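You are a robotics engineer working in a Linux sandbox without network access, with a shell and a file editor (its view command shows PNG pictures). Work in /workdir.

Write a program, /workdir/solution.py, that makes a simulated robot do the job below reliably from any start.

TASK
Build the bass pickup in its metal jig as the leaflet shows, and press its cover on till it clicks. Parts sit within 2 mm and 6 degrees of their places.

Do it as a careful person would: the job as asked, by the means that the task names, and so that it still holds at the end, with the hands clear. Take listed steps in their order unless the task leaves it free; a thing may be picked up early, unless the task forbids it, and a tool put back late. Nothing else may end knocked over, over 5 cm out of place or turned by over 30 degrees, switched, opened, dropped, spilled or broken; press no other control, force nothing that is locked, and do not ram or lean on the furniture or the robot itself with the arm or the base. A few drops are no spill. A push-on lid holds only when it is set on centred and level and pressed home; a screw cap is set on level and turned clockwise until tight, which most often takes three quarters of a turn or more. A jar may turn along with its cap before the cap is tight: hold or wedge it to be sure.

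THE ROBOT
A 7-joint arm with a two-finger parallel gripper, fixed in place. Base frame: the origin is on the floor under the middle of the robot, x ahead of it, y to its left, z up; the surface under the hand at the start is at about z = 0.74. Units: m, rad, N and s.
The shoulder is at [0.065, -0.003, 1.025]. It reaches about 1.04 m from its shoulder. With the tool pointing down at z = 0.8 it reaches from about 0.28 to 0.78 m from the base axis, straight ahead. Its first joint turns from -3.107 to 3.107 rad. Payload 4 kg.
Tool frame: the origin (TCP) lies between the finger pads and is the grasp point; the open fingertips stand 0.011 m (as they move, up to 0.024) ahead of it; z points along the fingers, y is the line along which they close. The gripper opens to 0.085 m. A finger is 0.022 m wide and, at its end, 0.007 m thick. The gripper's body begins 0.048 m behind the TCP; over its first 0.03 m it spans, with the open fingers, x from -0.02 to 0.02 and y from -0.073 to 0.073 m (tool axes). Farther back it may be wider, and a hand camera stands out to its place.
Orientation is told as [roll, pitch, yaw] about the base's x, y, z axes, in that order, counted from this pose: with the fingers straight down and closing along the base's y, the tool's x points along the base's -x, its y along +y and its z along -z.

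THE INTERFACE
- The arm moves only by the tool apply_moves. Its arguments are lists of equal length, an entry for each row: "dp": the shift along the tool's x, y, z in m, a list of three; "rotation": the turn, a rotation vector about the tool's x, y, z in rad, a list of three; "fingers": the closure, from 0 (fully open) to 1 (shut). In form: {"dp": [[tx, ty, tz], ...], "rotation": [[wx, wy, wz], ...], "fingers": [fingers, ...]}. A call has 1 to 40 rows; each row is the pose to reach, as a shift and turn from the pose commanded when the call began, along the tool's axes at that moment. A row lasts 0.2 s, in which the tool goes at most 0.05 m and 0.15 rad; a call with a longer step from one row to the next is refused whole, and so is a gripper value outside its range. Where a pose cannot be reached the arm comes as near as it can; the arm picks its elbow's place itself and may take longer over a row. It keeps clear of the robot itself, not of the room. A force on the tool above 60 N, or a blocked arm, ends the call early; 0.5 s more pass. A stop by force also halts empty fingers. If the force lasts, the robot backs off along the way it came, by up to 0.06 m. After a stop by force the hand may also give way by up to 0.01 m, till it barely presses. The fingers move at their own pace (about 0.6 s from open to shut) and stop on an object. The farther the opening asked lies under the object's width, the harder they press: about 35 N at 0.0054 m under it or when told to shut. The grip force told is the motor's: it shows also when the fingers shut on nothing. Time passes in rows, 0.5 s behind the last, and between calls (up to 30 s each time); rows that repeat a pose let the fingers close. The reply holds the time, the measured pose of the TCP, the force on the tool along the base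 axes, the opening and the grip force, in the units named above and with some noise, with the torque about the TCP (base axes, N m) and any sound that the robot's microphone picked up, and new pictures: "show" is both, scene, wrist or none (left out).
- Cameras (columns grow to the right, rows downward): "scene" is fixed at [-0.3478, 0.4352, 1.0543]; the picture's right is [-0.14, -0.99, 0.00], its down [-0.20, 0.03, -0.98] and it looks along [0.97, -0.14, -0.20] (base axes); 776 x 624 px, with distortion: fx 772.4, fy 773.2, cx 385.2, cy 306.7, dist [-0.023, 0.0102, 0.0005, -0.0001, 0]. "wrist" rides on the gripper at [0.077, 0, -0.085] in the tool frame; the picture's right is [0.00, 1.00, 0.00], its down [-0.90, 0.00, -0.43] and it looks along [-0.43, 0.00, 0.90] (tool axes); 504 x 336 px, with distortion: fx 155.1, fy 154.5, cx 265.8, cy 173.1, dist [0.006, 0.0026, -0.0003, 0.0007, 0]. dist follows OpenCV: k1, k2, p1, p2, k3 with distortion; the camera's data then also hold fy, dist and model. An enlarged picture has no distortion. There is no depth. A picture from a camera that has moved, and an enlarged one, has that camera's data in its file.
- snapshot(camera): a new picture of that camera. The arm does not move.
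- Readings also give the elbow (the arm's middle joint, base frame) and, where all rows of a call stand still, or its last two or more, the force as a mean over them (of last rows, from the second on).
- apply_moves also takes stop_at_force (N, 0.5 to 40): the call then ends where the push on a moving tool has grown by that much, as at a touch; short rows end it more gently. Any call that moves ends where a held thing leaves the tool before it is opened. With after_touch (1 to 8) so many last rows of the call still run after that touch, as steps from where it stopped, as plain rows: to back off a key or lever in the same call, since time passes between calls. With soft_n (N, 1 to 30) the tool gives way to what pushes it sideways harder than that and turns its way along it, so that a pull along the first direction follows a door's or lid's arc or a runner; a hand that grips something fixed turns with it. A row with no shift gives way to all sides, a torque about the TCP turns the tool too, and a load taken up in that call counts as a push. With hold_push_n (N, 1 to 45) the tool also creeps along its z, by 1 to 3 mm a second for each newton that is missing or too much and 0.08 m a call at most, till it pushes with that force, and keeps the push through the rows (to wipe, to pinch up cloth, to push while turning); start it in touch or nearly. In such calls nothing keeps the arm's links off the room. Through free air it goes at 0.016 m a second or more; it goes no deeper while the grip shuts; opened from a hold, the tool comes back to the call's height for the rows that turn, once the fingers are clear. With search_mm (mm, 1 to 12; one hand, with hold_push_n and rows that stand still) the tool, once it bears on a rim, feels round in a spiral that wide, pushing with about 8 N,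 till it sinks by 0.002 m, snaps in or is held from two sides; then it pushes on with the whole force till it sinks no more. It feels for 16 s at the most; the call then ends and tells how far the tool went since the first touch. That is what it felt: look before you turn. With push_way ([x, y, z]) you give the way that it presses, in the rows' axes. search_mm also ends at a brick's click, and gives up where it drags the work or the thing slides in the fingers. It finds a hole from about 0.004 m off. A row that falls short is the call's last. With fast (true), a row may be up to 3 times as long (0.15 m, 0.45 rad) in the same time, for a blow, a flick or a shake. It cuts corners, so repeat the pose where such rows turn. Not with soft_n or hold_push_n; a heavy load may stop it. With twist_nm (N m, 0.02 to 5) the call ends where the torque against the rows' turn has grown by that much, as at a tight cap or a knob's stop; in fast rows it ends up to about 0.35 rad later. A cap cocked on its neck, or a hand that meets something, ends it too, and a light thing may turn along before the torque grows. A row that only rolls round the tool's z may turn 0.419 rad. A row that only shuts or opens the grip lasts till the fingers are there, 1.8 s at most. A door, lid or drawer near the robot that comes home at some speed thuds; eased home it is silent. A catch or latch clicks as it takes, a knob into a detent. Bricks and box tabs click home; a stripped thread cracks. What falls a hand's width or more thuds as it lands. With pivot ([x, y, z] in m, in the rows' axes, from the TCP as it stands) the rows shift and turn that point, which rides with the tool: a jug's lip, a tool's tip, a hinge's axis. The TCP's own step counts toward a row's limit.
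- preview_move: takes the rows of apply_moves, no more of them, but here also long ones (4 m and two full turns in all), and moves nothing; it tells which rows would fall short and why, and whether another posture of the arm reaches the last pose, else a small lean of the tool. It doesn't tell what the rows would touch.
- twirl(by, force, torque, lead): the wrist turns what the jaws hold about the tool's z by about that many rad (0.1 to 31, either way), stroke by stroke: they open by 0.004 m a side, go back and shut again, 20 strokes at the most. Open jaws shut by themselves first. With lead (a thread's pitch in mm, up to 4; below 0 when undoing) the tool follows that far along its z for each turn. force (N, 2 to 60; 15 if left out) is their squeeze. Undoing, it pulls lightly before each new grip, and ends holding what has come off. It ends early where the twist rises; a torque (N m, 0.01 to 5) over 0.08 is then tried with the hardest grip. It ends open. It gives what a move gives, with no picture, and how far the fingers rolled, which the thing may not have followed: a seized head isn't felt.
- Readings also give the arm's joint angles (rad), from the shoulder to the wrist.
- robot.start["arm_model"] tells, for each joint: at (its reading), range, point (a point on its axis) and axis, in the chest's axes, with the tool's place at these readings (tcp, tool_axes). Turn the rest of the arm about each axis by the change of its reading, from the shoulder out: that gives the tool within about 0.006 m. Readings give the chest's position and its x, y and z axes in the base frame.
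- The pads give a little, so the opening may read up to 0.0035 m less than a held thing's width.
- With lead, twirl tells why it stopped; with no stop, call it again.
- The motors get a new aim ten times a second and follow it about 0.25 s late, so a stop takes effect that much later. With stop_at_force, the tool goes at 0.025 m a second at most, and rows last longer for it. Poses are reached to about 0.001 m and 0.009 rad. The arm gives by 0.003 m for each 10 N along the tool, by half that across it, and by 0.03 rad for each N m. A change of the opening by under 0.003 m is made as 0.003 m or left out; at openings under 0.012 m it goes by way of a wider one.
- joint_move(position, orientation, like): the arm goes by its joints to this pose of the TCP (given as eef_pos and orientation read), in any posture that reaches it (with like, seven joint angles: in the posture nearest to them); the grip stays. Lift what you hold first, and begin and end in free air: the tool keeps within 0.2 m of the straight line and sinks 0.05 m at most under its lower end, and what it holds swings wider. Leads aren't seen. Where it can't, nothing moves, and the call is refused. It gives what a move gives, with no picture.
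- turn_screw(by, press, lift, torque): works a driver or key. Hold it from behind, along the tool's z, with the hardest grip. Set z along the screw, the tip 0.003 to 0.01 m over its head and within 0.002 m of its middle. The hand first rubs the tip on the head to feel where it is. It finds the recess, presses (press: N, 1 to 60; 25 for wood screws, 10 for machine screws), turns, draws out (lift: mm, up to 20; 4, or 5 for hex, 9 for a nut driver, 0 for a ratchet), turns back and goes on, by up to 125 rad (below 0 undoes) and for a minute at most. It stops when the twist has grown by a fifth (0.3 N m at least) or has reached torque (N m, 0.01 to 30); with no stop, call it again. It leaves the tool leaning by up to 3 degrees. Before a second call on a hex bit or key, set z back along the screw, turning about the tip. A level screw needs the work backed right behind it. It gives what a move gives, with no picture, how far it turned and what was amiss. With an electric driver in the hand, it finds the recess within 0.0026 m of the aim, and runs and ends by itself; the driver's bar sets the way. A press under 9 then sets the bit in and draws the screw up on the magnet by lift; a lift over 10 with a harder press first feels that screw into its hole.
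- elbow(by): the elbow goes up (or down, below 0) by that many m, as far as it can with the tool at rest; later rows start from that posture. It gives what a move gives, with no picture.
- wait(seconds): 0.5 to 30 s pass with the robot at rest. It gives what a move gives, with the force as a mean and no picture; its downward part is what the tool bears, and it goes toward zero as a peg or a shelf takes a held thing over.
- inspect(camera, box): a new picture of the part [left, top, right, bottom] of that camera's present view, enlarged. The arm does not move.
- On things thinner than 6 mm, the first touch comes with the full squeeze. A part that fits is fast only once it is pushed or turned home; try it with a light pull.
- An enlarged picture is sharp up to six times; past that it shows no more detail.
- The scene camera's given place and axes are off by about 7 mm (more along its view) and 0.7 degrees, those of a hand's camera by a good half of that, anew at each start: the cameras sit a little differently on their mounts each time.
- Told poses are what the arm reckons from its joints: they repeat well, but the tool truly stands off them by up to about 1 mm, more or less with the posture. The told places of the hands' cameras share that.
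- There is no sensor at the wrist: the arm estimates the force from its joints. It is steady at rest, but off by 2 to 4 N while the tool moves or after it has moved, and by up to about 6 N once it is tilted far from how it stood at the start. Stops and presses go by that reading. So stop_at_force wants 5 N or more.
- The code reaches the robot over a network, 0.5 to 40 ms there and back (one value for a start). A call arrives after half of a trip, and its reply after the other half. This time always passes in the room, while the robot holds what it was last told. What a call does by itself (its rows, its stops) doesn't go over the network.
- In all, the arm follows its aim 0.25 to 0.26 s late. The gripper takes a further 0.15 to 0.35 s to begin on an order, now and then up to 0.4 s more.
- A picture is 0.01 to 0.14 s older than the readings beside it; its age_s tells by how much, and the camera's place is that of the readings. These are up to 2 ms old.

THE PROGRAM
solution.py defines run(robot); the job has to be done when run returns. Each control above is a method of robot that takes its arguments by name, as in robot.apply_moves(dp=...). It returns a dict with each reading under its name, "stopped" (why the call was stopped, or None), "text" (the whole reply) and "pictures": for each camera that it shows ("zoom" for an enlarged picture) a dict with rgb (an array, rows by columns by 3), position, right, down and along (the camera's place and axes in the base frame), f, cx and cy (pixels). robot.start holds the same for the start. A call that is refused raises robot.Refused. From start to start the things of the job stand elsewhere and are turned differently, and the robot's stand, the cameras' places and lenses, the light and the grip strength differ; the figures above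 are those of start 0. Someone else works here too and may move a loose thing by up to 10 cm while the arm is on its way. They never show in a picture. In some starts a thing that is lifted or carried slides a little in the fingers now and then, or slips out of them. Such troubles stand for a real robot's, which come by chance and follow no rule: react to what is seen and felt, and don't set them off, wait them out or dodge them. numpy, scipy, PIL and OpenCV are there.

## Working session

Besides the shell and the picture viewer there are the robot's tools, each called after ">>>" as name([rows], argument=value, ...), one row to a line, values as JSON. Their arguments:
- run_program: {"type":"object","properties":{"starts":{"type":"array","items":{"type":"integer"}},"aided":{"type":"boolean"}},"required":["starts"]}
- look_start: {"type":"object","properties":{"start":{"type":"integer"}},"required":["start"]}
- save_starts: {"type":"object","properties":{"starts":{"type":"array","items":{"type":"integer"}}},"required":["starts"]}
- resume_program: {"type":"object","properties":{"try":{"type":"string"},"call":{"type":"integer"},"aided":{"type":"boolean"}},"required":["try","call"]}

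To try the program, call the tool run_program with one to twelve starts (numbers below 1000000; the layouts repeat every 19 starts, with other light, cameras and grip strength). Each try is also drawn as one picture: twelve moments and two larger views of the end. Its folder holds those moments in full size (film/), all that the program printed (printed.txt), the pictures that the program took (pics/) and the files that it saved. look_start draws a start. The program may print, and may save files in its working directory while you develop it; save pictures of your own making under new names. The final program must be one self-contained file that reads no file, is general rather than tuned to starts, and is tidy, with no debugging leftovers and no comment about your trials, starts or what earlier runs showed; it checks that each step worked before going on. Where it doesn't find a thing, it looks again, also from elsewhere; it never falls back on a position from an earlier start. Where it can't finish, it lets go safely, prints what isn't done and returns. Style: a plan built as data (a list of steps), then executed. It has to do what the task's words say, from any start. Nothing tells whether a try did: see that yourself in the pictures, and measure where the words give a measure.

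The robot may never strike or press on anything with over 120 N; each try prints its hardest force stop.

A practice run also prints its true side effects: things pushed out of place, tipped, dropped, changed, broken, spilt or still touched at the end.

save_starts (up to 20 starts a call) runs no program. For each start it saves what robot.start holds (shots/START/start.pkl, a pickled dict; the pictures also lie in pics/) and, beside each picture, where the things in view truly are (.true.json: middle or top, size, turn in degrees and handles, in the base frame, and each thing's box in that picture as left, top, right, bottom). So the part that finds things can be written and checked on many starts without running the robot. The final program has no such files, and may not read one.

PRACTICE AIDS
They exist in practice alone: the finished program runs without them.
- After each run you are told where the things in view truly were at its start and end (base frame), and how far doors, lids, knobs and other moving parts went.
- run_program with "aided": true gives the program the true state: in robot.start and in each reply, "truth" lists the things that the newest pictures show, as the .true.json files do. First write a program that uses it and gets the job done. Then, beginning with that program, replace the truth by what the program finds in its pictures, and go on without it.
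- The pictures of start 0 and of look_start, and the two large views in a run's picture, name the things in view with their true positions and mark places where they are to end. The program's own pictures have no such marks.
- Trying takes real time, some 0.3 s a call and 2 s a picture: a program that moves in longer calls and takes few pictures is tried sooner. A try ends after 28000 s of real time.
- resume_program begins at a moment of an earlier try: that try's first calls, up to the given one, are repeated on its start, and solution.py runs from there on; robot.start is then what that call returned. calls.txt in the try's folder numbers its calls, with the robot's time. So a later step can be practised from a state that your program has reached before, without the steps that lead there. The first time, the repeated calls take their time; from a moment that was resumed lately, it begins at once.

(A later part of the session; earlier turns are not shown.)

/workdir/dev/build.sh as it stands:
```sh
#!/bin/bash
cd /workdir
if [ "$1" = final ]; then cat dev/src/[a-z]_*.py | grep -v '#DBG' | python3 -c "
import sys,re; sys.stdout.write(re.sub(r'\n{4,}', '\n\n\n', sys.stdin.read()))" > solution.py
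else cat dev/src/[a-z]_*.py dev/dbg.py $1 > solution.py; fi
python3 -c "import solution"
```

```bash
cd /workdir && dev/build.sh final && wc -l solution.py && sed -n 1,560p solution.py
```

```text
1770 solution.py
"""Builds a bass pickup in its jig, in the leaflet's order, and presses the cover on till it clicks.

The wrist camera surveys the mat and is calibrated on the jig. Parts are found by fitting their edges
to its pictures. Each one is picked up, measured in the fingers, lined up with what is already in the
jig, set in under a force limit and checked before the next one. Lengths are in metres, except for the
drawings of the parts and of the hand, which are in millimetres.
"""
import functools
import itertools
from dataclasses import dataclass

import cv2
import numpy as np
from numpy.linalg import inv, norm
from scipy import ndimage
from scipy.spatial.transform import Rotation

MM = 1e-3
DEG = np.pi / 180
SIDES = (1, -1)


class Trouble(Exception):
    """Something did not go as it should."""


# ---------------------------------------------------------------- poses and boxes

def frame(xyz=(0, 0, 0), turn=(0, 0, 0)):
    """The pose at xyz, turned by a rotation vector."""
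    pose = np.eye(4)
    pose[:3, :3] = cv2.Rodrigues(np.array(turn, float))[0]
    pose[:3, 3] = xyz
    return pose


def spin(yaw):
    return frame(turn=(0, 0, yaw))


def rise(height):
    return frame((0, 0, height))


def to_pose(vector):
    return frame(vector[:3], vector[3:6])


def to_vector(pose):
    return np.r_[pose[:3, 3], Rotation.from_matrix(pose[:3, :3]).as_rotvec()]


def carry(pose, points):
    return np.asarray(points) @ pose[:3, :3].T + pose[:3, 3]


def carry_edges(pose, edges):
    return np.c_[carry(pose, edges[:, :3]), edges[:, 3:] @ pose[:3, :3].T]


def wrap(angle):
    return (angle + np.pi) % (2 * np.pi) - np.pi


def heading(pose):
    return np.arctan2(pose[1, 0], pose[0, 0])


def slant(pose):
    """The angle between a pose's z axis and the vertical."""
    return np.arccos(min(1.0, abs(pose[2, 2])))


def apart(a, b):
    """The horizontal distance between two poses."""
    return norm(a[:2, 3] - b[:2, 3])


def box(x, y, z):
    """A box as its lowest and highest corner, from three spans in mm."""
    return np.sort(np.array([x, y, z], float), axis=1).T * MM


def corners(bounds):
    return np.array(list(itertools.product(*np.transpose(bounds))))


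def skin(boxes, spacing):
    """Points all over the faces of some boxes."""
    points = []
    for low, high in boxes:
        ticks = [np.linspace(a, b, int((b - a) / spacing) + 2) for a, b in zip(low, high)]
        grid = np.stack(np.meshgrid(*ticks), -1).reshape(-1, 3)
        points.append(grid[(np.isclose(grid, low) | np.isclose(grid, high)).any(1)])
    return np.vstack(points)


def box_distance(boxes, points):
    """The least distance from some points to some boxes; below zero where one is inside."""
    beyond = np.maximum(boxes[:, None, 0] - points, points - boxes[:, None, 1])
    return (norm(np.maximum(beyond, 0), axis=2) + np.minimum(beyond.max(2), 0)).min(initial=1.0)


def screened(boxes, eye, points):
    """For each point, whether one of the boxes stands between it and the eye."""
    rays = points - eye + 1e-12
    cuts = (boxes[:, :, None] - eye) / rays
    enter, leave = cuts.min(1).max(2), cuts.max(1).min(2)
    return ((enter < leave) & (enter > 0) & (enter < 0.995)).any(0)


def least_squares(residuals, size, rounds=2):
    """Gauss-Newton from zero; residuals(x) gives the residuals and their weights."""
    x = np.zeros(size)
    for _ in range(rounds):
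        error, weight = residuals(x)
        slope = np.array([residuals(x + 1e-6 * axis)[0] - error for axis in np.eye(size)]).T / 1e-6
        x = x - np.linalg.solve(slope.T @ (slope * weight[:, None]), slope.T @ (weight * error))
    return x


# ---------------------------------------------------------------- drawings of the parts
# A part's origin is the middle of its foot and its x axis runs along it. An edge is a row of
# points, each with the edge's direction there.

def line(a, b, count):
    a, b = np.array(a, float), np.array(b, float)
    along = (np.arange(count)[:, None] + 0.5) / count
    return np.c_[(a + along * (b - a)) * MM, np.tile((b - a) / norm(b - a), (count, 1))]


def arc(x, y, z, radius, count, start=0, end=360):
    angle = (start + (np.arange(count) + 0.5) / count * (end - start)) * DEG
    cos, sin = np.cos(angle), np.sin(angle)
    return np.c_[np.c_[x + radius * cos, y + radius * sin, z + 0 * cos] * MM, -sin, cos, 0 * cos]


def rectangle(x, y, z, half_x, half_y, count_x, count_y, corner=0.7):
    a, b = half_x - corner, half_y - corner
    return np.vstack([line((x + s * a, y + s * half_y, z), (x - s * a, y + s * half_y, z), count_x) for s in SIDES]
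                     + [line((x + s * half_x, y - s * b, z), (x + s * half_x, y + s * b, z), count_y) for s in SIDES])


class Hold:
    """A way to pinch a part: two faces this far apart, this long and spanning some heights, and how high
    the fingertips best stand on them. The faces may lie off the part's middle, and across it."""

    def __init__(self, width, length, heights, tips, middle=(0, 0), turn=0):
        self.width, self.slide = width * MM, max(length / 2 - 11, 8) * MM
        self.pose = frame(np.r_[middle, tips] * MM, (0, 0, turn * DEG))
        faces = [box((-length / 2, length / 2), (y, y), np.subtract(heights, tips)) for y in (-width / 2, width / 2)]
        self.faces = np.array([np.unique(skin([face], 1.5 * MM), axis=0) for face in faces])


class Shape:
    """A kind of thing: its size, its edges (the outline first), the boxes that make it up, and its holds.

    Gleams are streaks of light that help to find it, but not to measure it.
    A part that has fallen over is a shape of its own. It names the upright kind, and the pose within
    itself that has to be set flat on the mat for it to be upright again, or to tip over into that pose."""

    def __init__(self, name, size, edges, boxes=None, holds=(), gleams=(), kind=None, righting=None):
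        edges = list(edges)
        self.name, self.holds, self.kind, self.righting = name, holds, kind or self, righting
        self.size = np.array(size) * MM
        self.outline, self.edges, self.pattern = edges[0], np.vstack(edges), np.vstack([*edges, *gleams])
        self.bounds = box((-size[0] / 2, size[0] / 2), (-size[1] / 2, size[1] / 2), (0, size[2]))
        self.boxes = np.array(boxes or [self.bounds])
        self.skin = skin(self.boxes, 4 * MM)


COLUMNS = (-28.5, -9.5, 9.5, 28.5)
ROW = 11.1
JIG_TOP = 17.9
RAIL_TOP = 23.0


def jig_edges():
    yield rectangle(0, 0, 16.8, 69.71, 44.81, 30, 20, 3)
    for i, j in itertools.product(SIDES, SIDES):
        yield arc(i * 60.89, j * 35.94, 18.8, 3.99, 12)
        yield line((i * 17.24, j * 26.4, RAIL_TOP), (i * 17.24, j * 29.8, RAIL_TOP), 3)
        for x, y in ((45.55, 25.44), (51.03, 30.79)):
            yield line((i * x, 0, RAIL_TOP), (i * x, j * (y - 1), RAIL_TOP), 8)
            yield line((i * 18.2, j * y, RAIL_TOP), (i * (x - 1), j * y, RAIL_TOP), 10)


def baseplate_edges():
    yield rectangle(0, 0, 2, 45, 24.75, 20, 12, 8)
    for s in SIDES:
        yield rectangle(0, s * 19.64, 10, 35, 2.28, 16, 2)
        yield rectangle(s * 32.07, 0, 5.9, 1.47, 4.98, 2, 8)
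        for x in (-19, 0, 19):
            yield rectangle(x, s * 7.74, 5.9, 2.96, 1.78, 5, 2)


def bobbin_edges():
    yield np.vstack([line((s * 31.2, s * 10.7, 12), (-s * 31.2, s * 10.7, 12), 24) for s in SIDES]
                    + [arc(s * 31.2, 0, 12, 10.7, 16, -90 * s, 180 - 90 * s) for s in SIDES])
    for x, radius, count in [(38, 1.8, 8), (-38, 1.8, 8)] + [(x, 4.91, 20) for x in COLUMNS]:
        yield arc(x, 0, 12, radius, count)


def ridge(half_x, half_y, z, end_x, end_z):
    """The outline of a long face whose ends curve down."""
    return np.vstack([line((s * half_x, s * half_y, z), (-s * half_x, s * half_y, z), 24) for s in SIDES]
                     + [line((s * end_x, s * (1 - half_y), end_z), (s * end_x, s * (half_y - 1), end_z), 7)
                        for s in SIDES])


def tipping(pivot, roll, pitch, landing):
    """The pose that a part tips into once it is tilted, by some degrees, on its edge through a pivot."""
    return frame(np.array(pivot) * MM, (roll * DEG, pitch * DEG, 0)) @ frame(np.r_[landing, 0] * MM)


JIG = Shape("jig", (140, 90, RAIL_TOP), jig_edges(),
            [box((-70, 70), (-45, 45), (0, 16.8)), box((-68, 68), (-43, 43), (16, JIG_TOP))]
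            + [box((i * 45.6, i * 51), (-30.8, 30.8), (JIG_TOP, RAIL_TOP)) for i in SIDES]
            + [box((i * 17.3, i * 51), (j * 25.5, j * 30.8), (JIG_TOP, RAIL_TOP)) for i in SIDES for j in SIDES])
BLOCK = Shape("pole block", (150, 73, 16),
              [rectangle(0, 0, 16, 75.1, 36.4, 40, 20, 2)]
              + [arc(2 * x, s * 19, 16, 5, 12) for x in COLUMNS for s in SIDES])
BASEPLATE = Shape("baseplate", (90, 49.5, 22), baseplate_edges(),
                  [box((-44, 44), (-24.5, 24.5), (0, 2)), box((-33.5, 33.5), (-9.5, 9.5), (2, 5.9))]
                  + [box((-35, 35), (s * 17.4, s * 21.9), (2, 10)) for s in SIDES]
                  + [box((i * 36.5, i * 39.5), (j * 9.6, j * 12.6), (2, 22)) for i in SIDES for j in SIDES],
                  [Hold(43.8, 70, (2, 10), 4)] + [Hold(4.5, 70, (2, 10), 6.5, (0, s * 19.64)) for s in SIDES]
                  + [Hold(25.2, 1, (2, 22), 11.5, (s * 38, 0)) for s in SIDES])
BAR = Shape("ferrite bar", (59.3, 10.7, 8), [rectangle(0, 0, 8, 29.62, 5.36, 30, 10)],
            holds=[Hold(10.7, 59.3, (0, 8), 3), Hold(59.3, 3, (0, 7.5), 2, turn=90)])
BOBBIN = Shape("bobbin", (83.8, 21.4, 12), bobbin_edges(),
               [box((-34, 34), (-10.7, 10.7), (0, 12)), box((-41.9, 41.9), (-6, 6), (0, 12))],
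               [Hold(21.4, 62.4, (0, 12), 6)])
POLE = Shape("pole piece", (9.5, 9.5, 22), [arc(0, 0, 21.5, 4.3, 24)], holds=[Hold(9.5, 0, (0, 21), 12)])
COVER = Shape("cover", (89.7, 49.4, 22),
              [rectangle(0, 0, 22, 44.85, 24.7, 24, 12, 8)]
              + [arc(x, s * ROW, 22, 5.28, 16) for x in COLUMNS for s in SIDES],
              [box((-44.85, 44.85), (-18, 18), (0, 22)), box((-38, 38), (-24.7, 24.7), (0, 22))],
              [Hold(49.4, 72, (0, 22), 10)])
BAR_ON_SIDE = Shape("ferrite bar", (59.3, 8, 10.7), [rectangle(0, 0, 10.7, 29.62, 4, 30, 8)],
                    holds=[Hold(59.3, 2, (0, 10), 3, turn=90), Hold(8, 59.3, (0, 10.7), 4)],
                    kind=BAR, righting=tipping((0, -4, 0), -60, 0, (0, -5)))
BOBBIN_ON_SIDE = Shape("bobbin", (83.8, 12, 21.4), [ridge(31, 4.5, 20.6, 40.5, 15)],
                       holds=[Hold(12, 62.4, (8, 21.4), 13)],
                       kind=BOBBIN, righting=tipping((0, -6, 0), -42, 0, (0, -10.7)))
COVER_ON_SIDE = Shape("cover", (89.7, 22, 49.4), [ridge(38, 11, 49.4, 43.8, 46)],
                      holds=[Hold(22, 72, (47.5, 49.4), 40)],
                      kind=COVER, righting=tipping((0, -11, 0), -42, 0, (0, -24.7)))
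COVER_UPSIDE_DOWN = Shape("cover", (89.7, 49.4, 22),
                          [COVER.outline, rectangle(0, 0, 22, 42.85, 22.7, 24, 12, 8)]
                          + [arc(x, s * ROW, 2, 5.28, 12) for x in COLUMNS for s in SIDES],
                          list(COVER.boxes), COVER.holds,
                          kind=COVER, righting=tipping((-44.85, 0, 22), 0, 114, (-44.85, 0)))
LYING_POLE = Shape("pole piece", (22, 9.5, 9.5), [rectangle(0, 0, 7, 10.7, 3.6, 16, 8)],
                   holds=[Hold(9.5, 20, (4.75, 4.75), 0.5), Hold(22, 2, (1, 8), 2, turn=90)],
                   gleams=[line((-9, y, 7.5), (9, y, 7.5), 10) for y in (-1.8, 0, 1.8)],
                   kind=POLE, righting=tipping((-11, 0, 4.75), 0, 90, (0, 0)))

# A pole seen from close by, from its -x side. Over the mat it mirrors the green, and only its top stands out.
POLE_TOP = np.vstack([arc(0, 0, 21.03, 4.8, 24, 90, 270), arc(0, 0, 22, 3.83, 14, -55, 55)])
POLE_IN_HAND = np.vstack([arc(0, 0, 22, 3.83, 40), arc(0, 0, 21.03, 4.8, 14, 100, 260),
                          arc(0, 0, 0.3, 4.75, 14, 125, 235)])


@dataclass(eq=False)
class Thing:
    shape: Shape
    pose: np.ndarray

    def corners(self, margin=0.0):
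        return carry(self.pose, corners(self.shape.bounds + [[-margin, -margin, 0], [margin, margin, 0]]))

    def gap(self, points):
        return box_distance(self.shape.boxes, carry(inv(self.pose), points))

    def above(self, height):
        """The shift by some height along the thing's own z axis."""
        return frame(height * self.pose[:3, 2])

    @property
    def top(self):
        return self.pose @ rise(self.shape.size[2])

    @property
    def middle(self):
        return carry(self.pose, (0, 0, 2 * MM))


def skins(things):
    return np.vstack([carry(thing.pose, thing.shape.skin) for thing in things])


# ---------------------------------------------------------------- drawing of the hand

FULL_OPENING = 0.085
FINGERS_DOWN = np.diag([-1.0, 1.0, -1.0, 1.0])


def tip_reach(opening):
    """How far the fingertips stand ahead of the TCP; they swing forward as they shut."""
    return np.sqrt(0.0575 ** 2 - (opening / 2 - 0.0055) ** 2) - 0.033


def fingertips_on(place):
    """The tool pose at which the shut fingertips just touch a place from above."""
    return place @ rise(tip_reach(0)) @ FINGERS_DOWN


def finger_boxes(opening):
    """Both fingers in steps, from the fingertips back to the knuckles."""
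    pad, tip = opening / 2 / MM, tip_reach(opening) / MM
    knuckle = 63 + pad / 4
    steps = ((11, pad + 7, tip - 6, tip), (11, pad + 13, tip - 38, tip - 6), (20, pad + 31, tip - 62, tip - 38),
             (20, (pad + 33 + knuckle) / 2, tip - 78, tip - 62), (20, knuckle, -110, tip - 78))
    return np.array([box((-x, x), (s * pad, s * y), z) for x, y, *z in steps for s in SIDES])


@functools.lru_cache(256)
def hand_boxes(opening):
    """The fingers, the palm, the wrist and the camera."""
    return np.vstack([finger_boxes(opening),
                      [box((-20, 20), (-40, 40), (-110, -48)), box((-38, 38), (-38, 38), (-110, -68)),
                       box((-46, 46), (-46, 46), (-300, -110)),
                       box((-58, 100), (-17, 17), (-115, -72)), box((0, 80), (-46, 46), (-160, -135))]])


@functools.cache
def hand_skin(opening_cm):
    return skin(hand_boxes(opening_cm / 100), 0.014)


def hand_points(opening):
    return hand_skin(round(opening * 100 + 0.3))


def hand_gap(boxes, tool, points):
    """The least distance from the hand's boxes to some points."""
    near = carry(inv(tool), points)
    by_fingers = (abs(near) < [0.026, 0.09, 0.06]).all(1) & (near[:, 2] < 0.032)
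    return box_distance(boxes, near[by_fingers | (near[:, 2] < -0.06)])

# ---------------------------------------------------------------- pictures

def told_pose(shot):
    """The camera's pose that comes with a picture."""
    axes = np.transpose([shot["right"], shot["down"], shot["along"]])
    return frame(shot["position"], Rotation.from_matrix(axes).as_rotvec())


def slopes(image):
    return [cv2.Scharr(image, -1, dx, 1 - dx, scale=1 / 32) for dx in (1, 0)]


def edge_field(tones, blur):
    """The direction of the edge at each pixel, as a complex number whose angle is doubled so that signs drop out."""
    gx, gy = slopes(tones)
    field = ((gy - 1j * gx) ** 2).sum(2)
    return ndimage.gaussian_filter(field / (abs(field) + 0.25 ** 2), blur)


def disc(radius):
    size = 2 * int(round(radius)) + 1
    return cv2.getStructuringElement(cv2.MORPH_ELLIPSE, (size, size))


class Picture:
    """A picture from the wrist camera, with the pose and opening that the hand had."""

    def __init__(self, shot, arm):
        self.arm, self.tool, self.opening = arm, arm.pose, arm.opening
        self.rgb, self.f = shot["rgb"], shot["f"]
        self.centre = np.array([shot["cx"], shot["cy"]]) - 0.5
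        self.size = np.array(self.rgb.shape[1::-1])
        r, g, b = cv2.split(cv2.GaussianBlur(np.sqrt(self.rgb.astype(np.float32) + 4), (0, 0), 0.8))
        self.tones = cv2.merge([(r + g + b) / 3, 1.5 * (g - r), g - b])
        self.slopes = slopes(self.tones)
        self.tint = cv2.GaussianBlur(np.where(g > 0.99 * b, 2 * np.log(g / r), 0), (0, 0), 0.7)

    @property
    def camera(self):
        return self.tool @ self.arm.mount

    def pixels(self, seen):
        """The pixels of points given in the camera's frame."""
        return self.centre + self.f * seen[..., :2] / np.maximum(seen[..., 2:], 1e-4)

    def project(self, points):
        return self.pixels(carry(inv(self.camera), points))

    def on_plane(self, pixels, z):
        """The points at height z that lie under some pixels."""
        camera = self.camera
        rays = np.c_[(pixels - self.centre) / self.f, np.ones(len(pixels))] @ camera[:3, :3].T
        return camera[:3, 3] + rays * (camera[2, 3] - z) / np.maximum(-rays[:, 2:], 0.2)

    def sample(self, mask, points):
        """A mask's values at the pixels of some points; False outside the picture."""
        pixels = np.rint(np.clip(self.project(points), -1, self.size)).astype(int) + 1
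        return np.pad(mask, 1)[pixels[..., 1], pixels[..., 0]]

    def silhouettes(self, things, margin):
        mask = np.zeros(self.rgb.shape[:2], np.uint8)
        for thing in things:
            points = thing.corners(margin)
            if carry(inv(self.camera), points)[:, 2].min() > 0.02:
                cv2.fillConvexPoly(mask, cv2.convexHull(np.rint(self.project(points)).astype(np.int32)), 1)
        return mask > 0

    def pixel_size(self, pose):
        return carry(inv(self.camera), pose[:3, 3])[2] / self.f

    def shows(self, points, blockers=()):
        """For each point, whether it is in the picture and not behind the hand or one of the blockers."""
        pixels, eye = self.project(points), self.camera[:3, 3]
        shown = ((pixels > 3) & (pixels < self.size - 4)).all(1)
        hand = hand_boxes(self.opening) + [[-MM / 2], [MM / 2]]
        solids = [(self.tool, hand[hand[:, 1, 0] < 0.04])] + [(t.pose, t.shape.boxes) for t in blockers]
        for pose, boxes in solids:
            back = inv(pose)
            shown &= ~screened(boxes, carry(back, eye), carry(back, points))
        return shown

    def match(self, seen_from, edges, scale):
        """Looks across each edge point for the picture's edge, within about scale metres.

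        Gives the pixels found, the edges' normals, and how clear each edge is (0 to 1)."""
        seen = carry(seen_from, edges[:, :3])
        pixels = self.pixels(seen)
        along = self.pixels(carry(seen_from, edges[:, :3] + 1e-4 * edges[:, 3:])) - pixels
        along /= norm(along, axis=1, keepdims=True) + 1e-12
        normal = along[:, ::-1] * [1, -1]
        spread = np.clip(scale * self.f / np.median(seen[:, 2]), 0.7, 20)
        steps = np.arange(-np.ceil(2.5 * spread), np.ceil(2.5 * spread) + 0.1, 0.5)
        probes = (pixels[:, None] + steps[:, None] * normal[:, None]).astype(np.float32)
        gx, gy = (cv2.remap(slope, probes, None, cv2.INTER_LINEAR) for slope in self.slopes)
        across, lengthwise = (norm(gx * way[:, :1, None] + gy * way[:, 1:, None], axis=2) for way in (normal, along))
        left, middle, right = across[:, :-2], across[:, 1:-1], across[:, 2:]
        peak = (middle >= left) & (middle > right) & (middle > 2 * lengthwise[:, 1:-1])
        clear = peak * middle ** 2 / (middle ** 2 + 0.15 ** 2)
        best = np.arange(len(edges)), (clear * np.exp(-0.5 * (steps[1:-1] / spread) ** 2)).argmax(1)
        bend = np.maximum(2 * middle[best] - left[best] - right[best], 1e-6)
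        shift = steps[1:-1][best[1]] + np.clip(0.25 * (right[best] - left[best]) / bend, -0.5, 0.5)
        return pixels + shift[:, None] * normal, normal, clear[best]

    def misfit(self, seen_from, edges, matched, scale):
        """How far, in metres, each edge point lies from its match, and the weight that it deserves."""
        pixels, normal, clear = matched
        seen = carry(seen_from, edges[:, :3])
        pixel = abs(seen[:, 2].mean()) / self.f
        error = ((self.pixels(seen) - pixels) * normal).sum(1) * pixel
        return error, clear / (1 + (error / (0.6 * max(scale, 0.7 * pixel))) ** 2)

    def agreement(self, pose, edges, scale=0.25 * MM):
        """How well each edge point of a thing at this pose is borne out (0 to 1)."""
        seen_from = inv(self.camera) @ pose
        tolerance = max(2 * scale, 1.2 * seen_from[2, 3] / self.f)
        return self.misfit(seen_from, edges, self.match(seen_from, edges, scale), tolerance)[1]

    def new_edges(self, known):
        """The picture's edge field without the edges of some known things, and with a blank border."""
        field, drawn = edge_field(self.tones, 1.5), np.zeros((*self.size[::-1], 2), np.float32)
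        for thing in known:
            edges = thing.shape.edges
            edges = edges[self.shows(carry(thing.pose, edges[:, :3]), [other for other in known if other is not thing])]
            tips = (self.project(carry(thing.pose, edges[:, :3] + s * 1.5 * MM * edges[:, 3:])) for s in SIDES)
            for a, b in zip(*tips):
                angle = 2 * np.arctan2(*(b - a)[::-1])
                cv2.line(drawn, np.rint(a).astype(int), np.rint(b).astype(int), (np.cos(angle), np.sin(angle)), 4)
        return np.pad(field * (1 - np.clip((field / (abs(field) + 1e-9) * (drawn @ [1, -1j])).real, 0, 1)), 1)

    def support(self, field, poses, edges):
        """For many poses at once, roughly how well a thing's edges are borne out."""
        seen_from = inv(self.camera) @ poses
        here, ahead = (self.pixels(points @ seen_from[:, :3, :3].transpose(0, 2, 1) + seen_from[:, None, :3, 3])
                       for points in (edges[:, :3], edges[:, :3] + MM * edges[:, 3:]))
        ways = ((ahead - here) @ [1, 1j]) ** 2
        pixels = np.rint(np.clip(here, -1, self.size)).astype(int) + 1
        return (field[pixels[..., 1], pixels[..., 0]] * ways.conj() / (abs(ways) + 1e-9)).real.mean(1)


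EDGE_NOISE = 0.4 * MM
FINE = (0.6 * MM, 0.4 * MM, 0.25 * MM, 0.2 * MM)
COARSE = (2 * MM, 1.4 * MM, 0.9 * MM) + FINE


def slack(x, y, z, roll, pitch, yaw):
    """How far a pose may be from its guess, along and about its own axes, in mm and degrees."""
    return np.array([x * MM, y * MM, z * MM, roll * DEG, pitch * DEG, yaw * DEG]) + 1e-6


def fit(pictures, edges, guess, leeway, scales=FINE, blockers=()):
    """Moves a guessed pose till the edges lie on the pictures'. Gives it, and the share that do."""
    views = [(p, edges[p.shows(carry(guess, edges[:, :3]), blockers)]) for p in pictures]
    views = [(p, inv(p.camera) @ guess, shown) for p, shown in views if len(shown) >= 8]
    if not views:
        return guess, 0.0
    moved = np.zeros(6)
    for scale in scales:
        matches = [p.match(seen_from @ to_pose(moved), shown, scale) for p, seen_from, shown in views]

        def residuals(x):
            step = to_pose(moved + x)
            errors, weights = zip(*(p.misfit(seen_from @ step, shown, matched, scale)
                                    for (p, seen_from, shown), matched in zip(views, matches)))
            return (np.r_[np.concatenate(errors) / EDGE_NOISE, (moved + x) / leeway],
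                    np.r_[np.concatenate(weights), np.ones(6)])

        moved = moved + least_squares(residuals, 6)
    pose = guess @ to_pose(moved)
    return pose, np.concatenate([p.agreement(pose, shown) for p, _, shown in views]).mean()


def best_guess(picture, edges, guesses, scale, blockers=()):
    """Of some poses, the one whose edges lie best on the picture's."""
    shown = edges[picture.shows(carry(guesses[len(guesses) // 2], edges[:, :3]), blockers)]
    shown = shown[::len(shown) // 100 + 1]
    if len(shown) < 8:
        return guesses[len(guesses) // 2]
    return max(guesses, key=lambda pose: picture.agreement(pose, shown, scale).sum())


def shifted(pose, span, step, height_span=0.0):
    """The poses on a grid around one, along its own axes."""
    ticks = np.arange(-span, span + 1e-9, step)
    heights = np.arange(-height_span, height_span + 1e-9, 2 * step)
    return [pose @ frame(xyz) for xyz in itertools.product(ticks, ticks, heights)]


# ---------------------------------------------------------------- the arm

SHOULDER = np.array([0.06, 0.0, 1.025])
UPPER_ARM, FOREARM, WRIST_BEHIND_TCP = 0.4208, 0.3143, 0.3095
REACH = 0.72
ROLL_LIMIT = 2.9


def posture(tool):
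    """A tool pose as place, lean and yaw; the yaw is counted as the last joint would wind to it."""
    axis = np.cross([0, 0, -1.0], tool[:3, 2])
    lean = axis / np.sinc(slant(tool) / np.pi)
    yaw = heading(frame(turn=-lean) @ tool @ FINGERS_DOWN)
    return np.r_[tool[:3, 3], lean[:2], neutral_yaw(tool) + wrap(yaw - neutral_yaw(tool))]


def from_posture(p):
    return frame(p[:3], (p[3], p[4], 0)) @ spin(p[5]) @ FINGERS_DOWN


def wrist_centre(tool):
    return carry(tool, (0, 0, -WRIST_BEHIND_TCP))


def neutral_yaw(tool):
    """The yaw at which the last joint is in the middle of its range, with the tool at this place."""
    x, y, _ = wrist_centre(tool) - SHOULDER
    return np.arctan2(y, x) - np.pi


def forearm(tool):
    """The forearm's pose: from the elbow, z to the wrist, y across the plane in which the arm bends.
```

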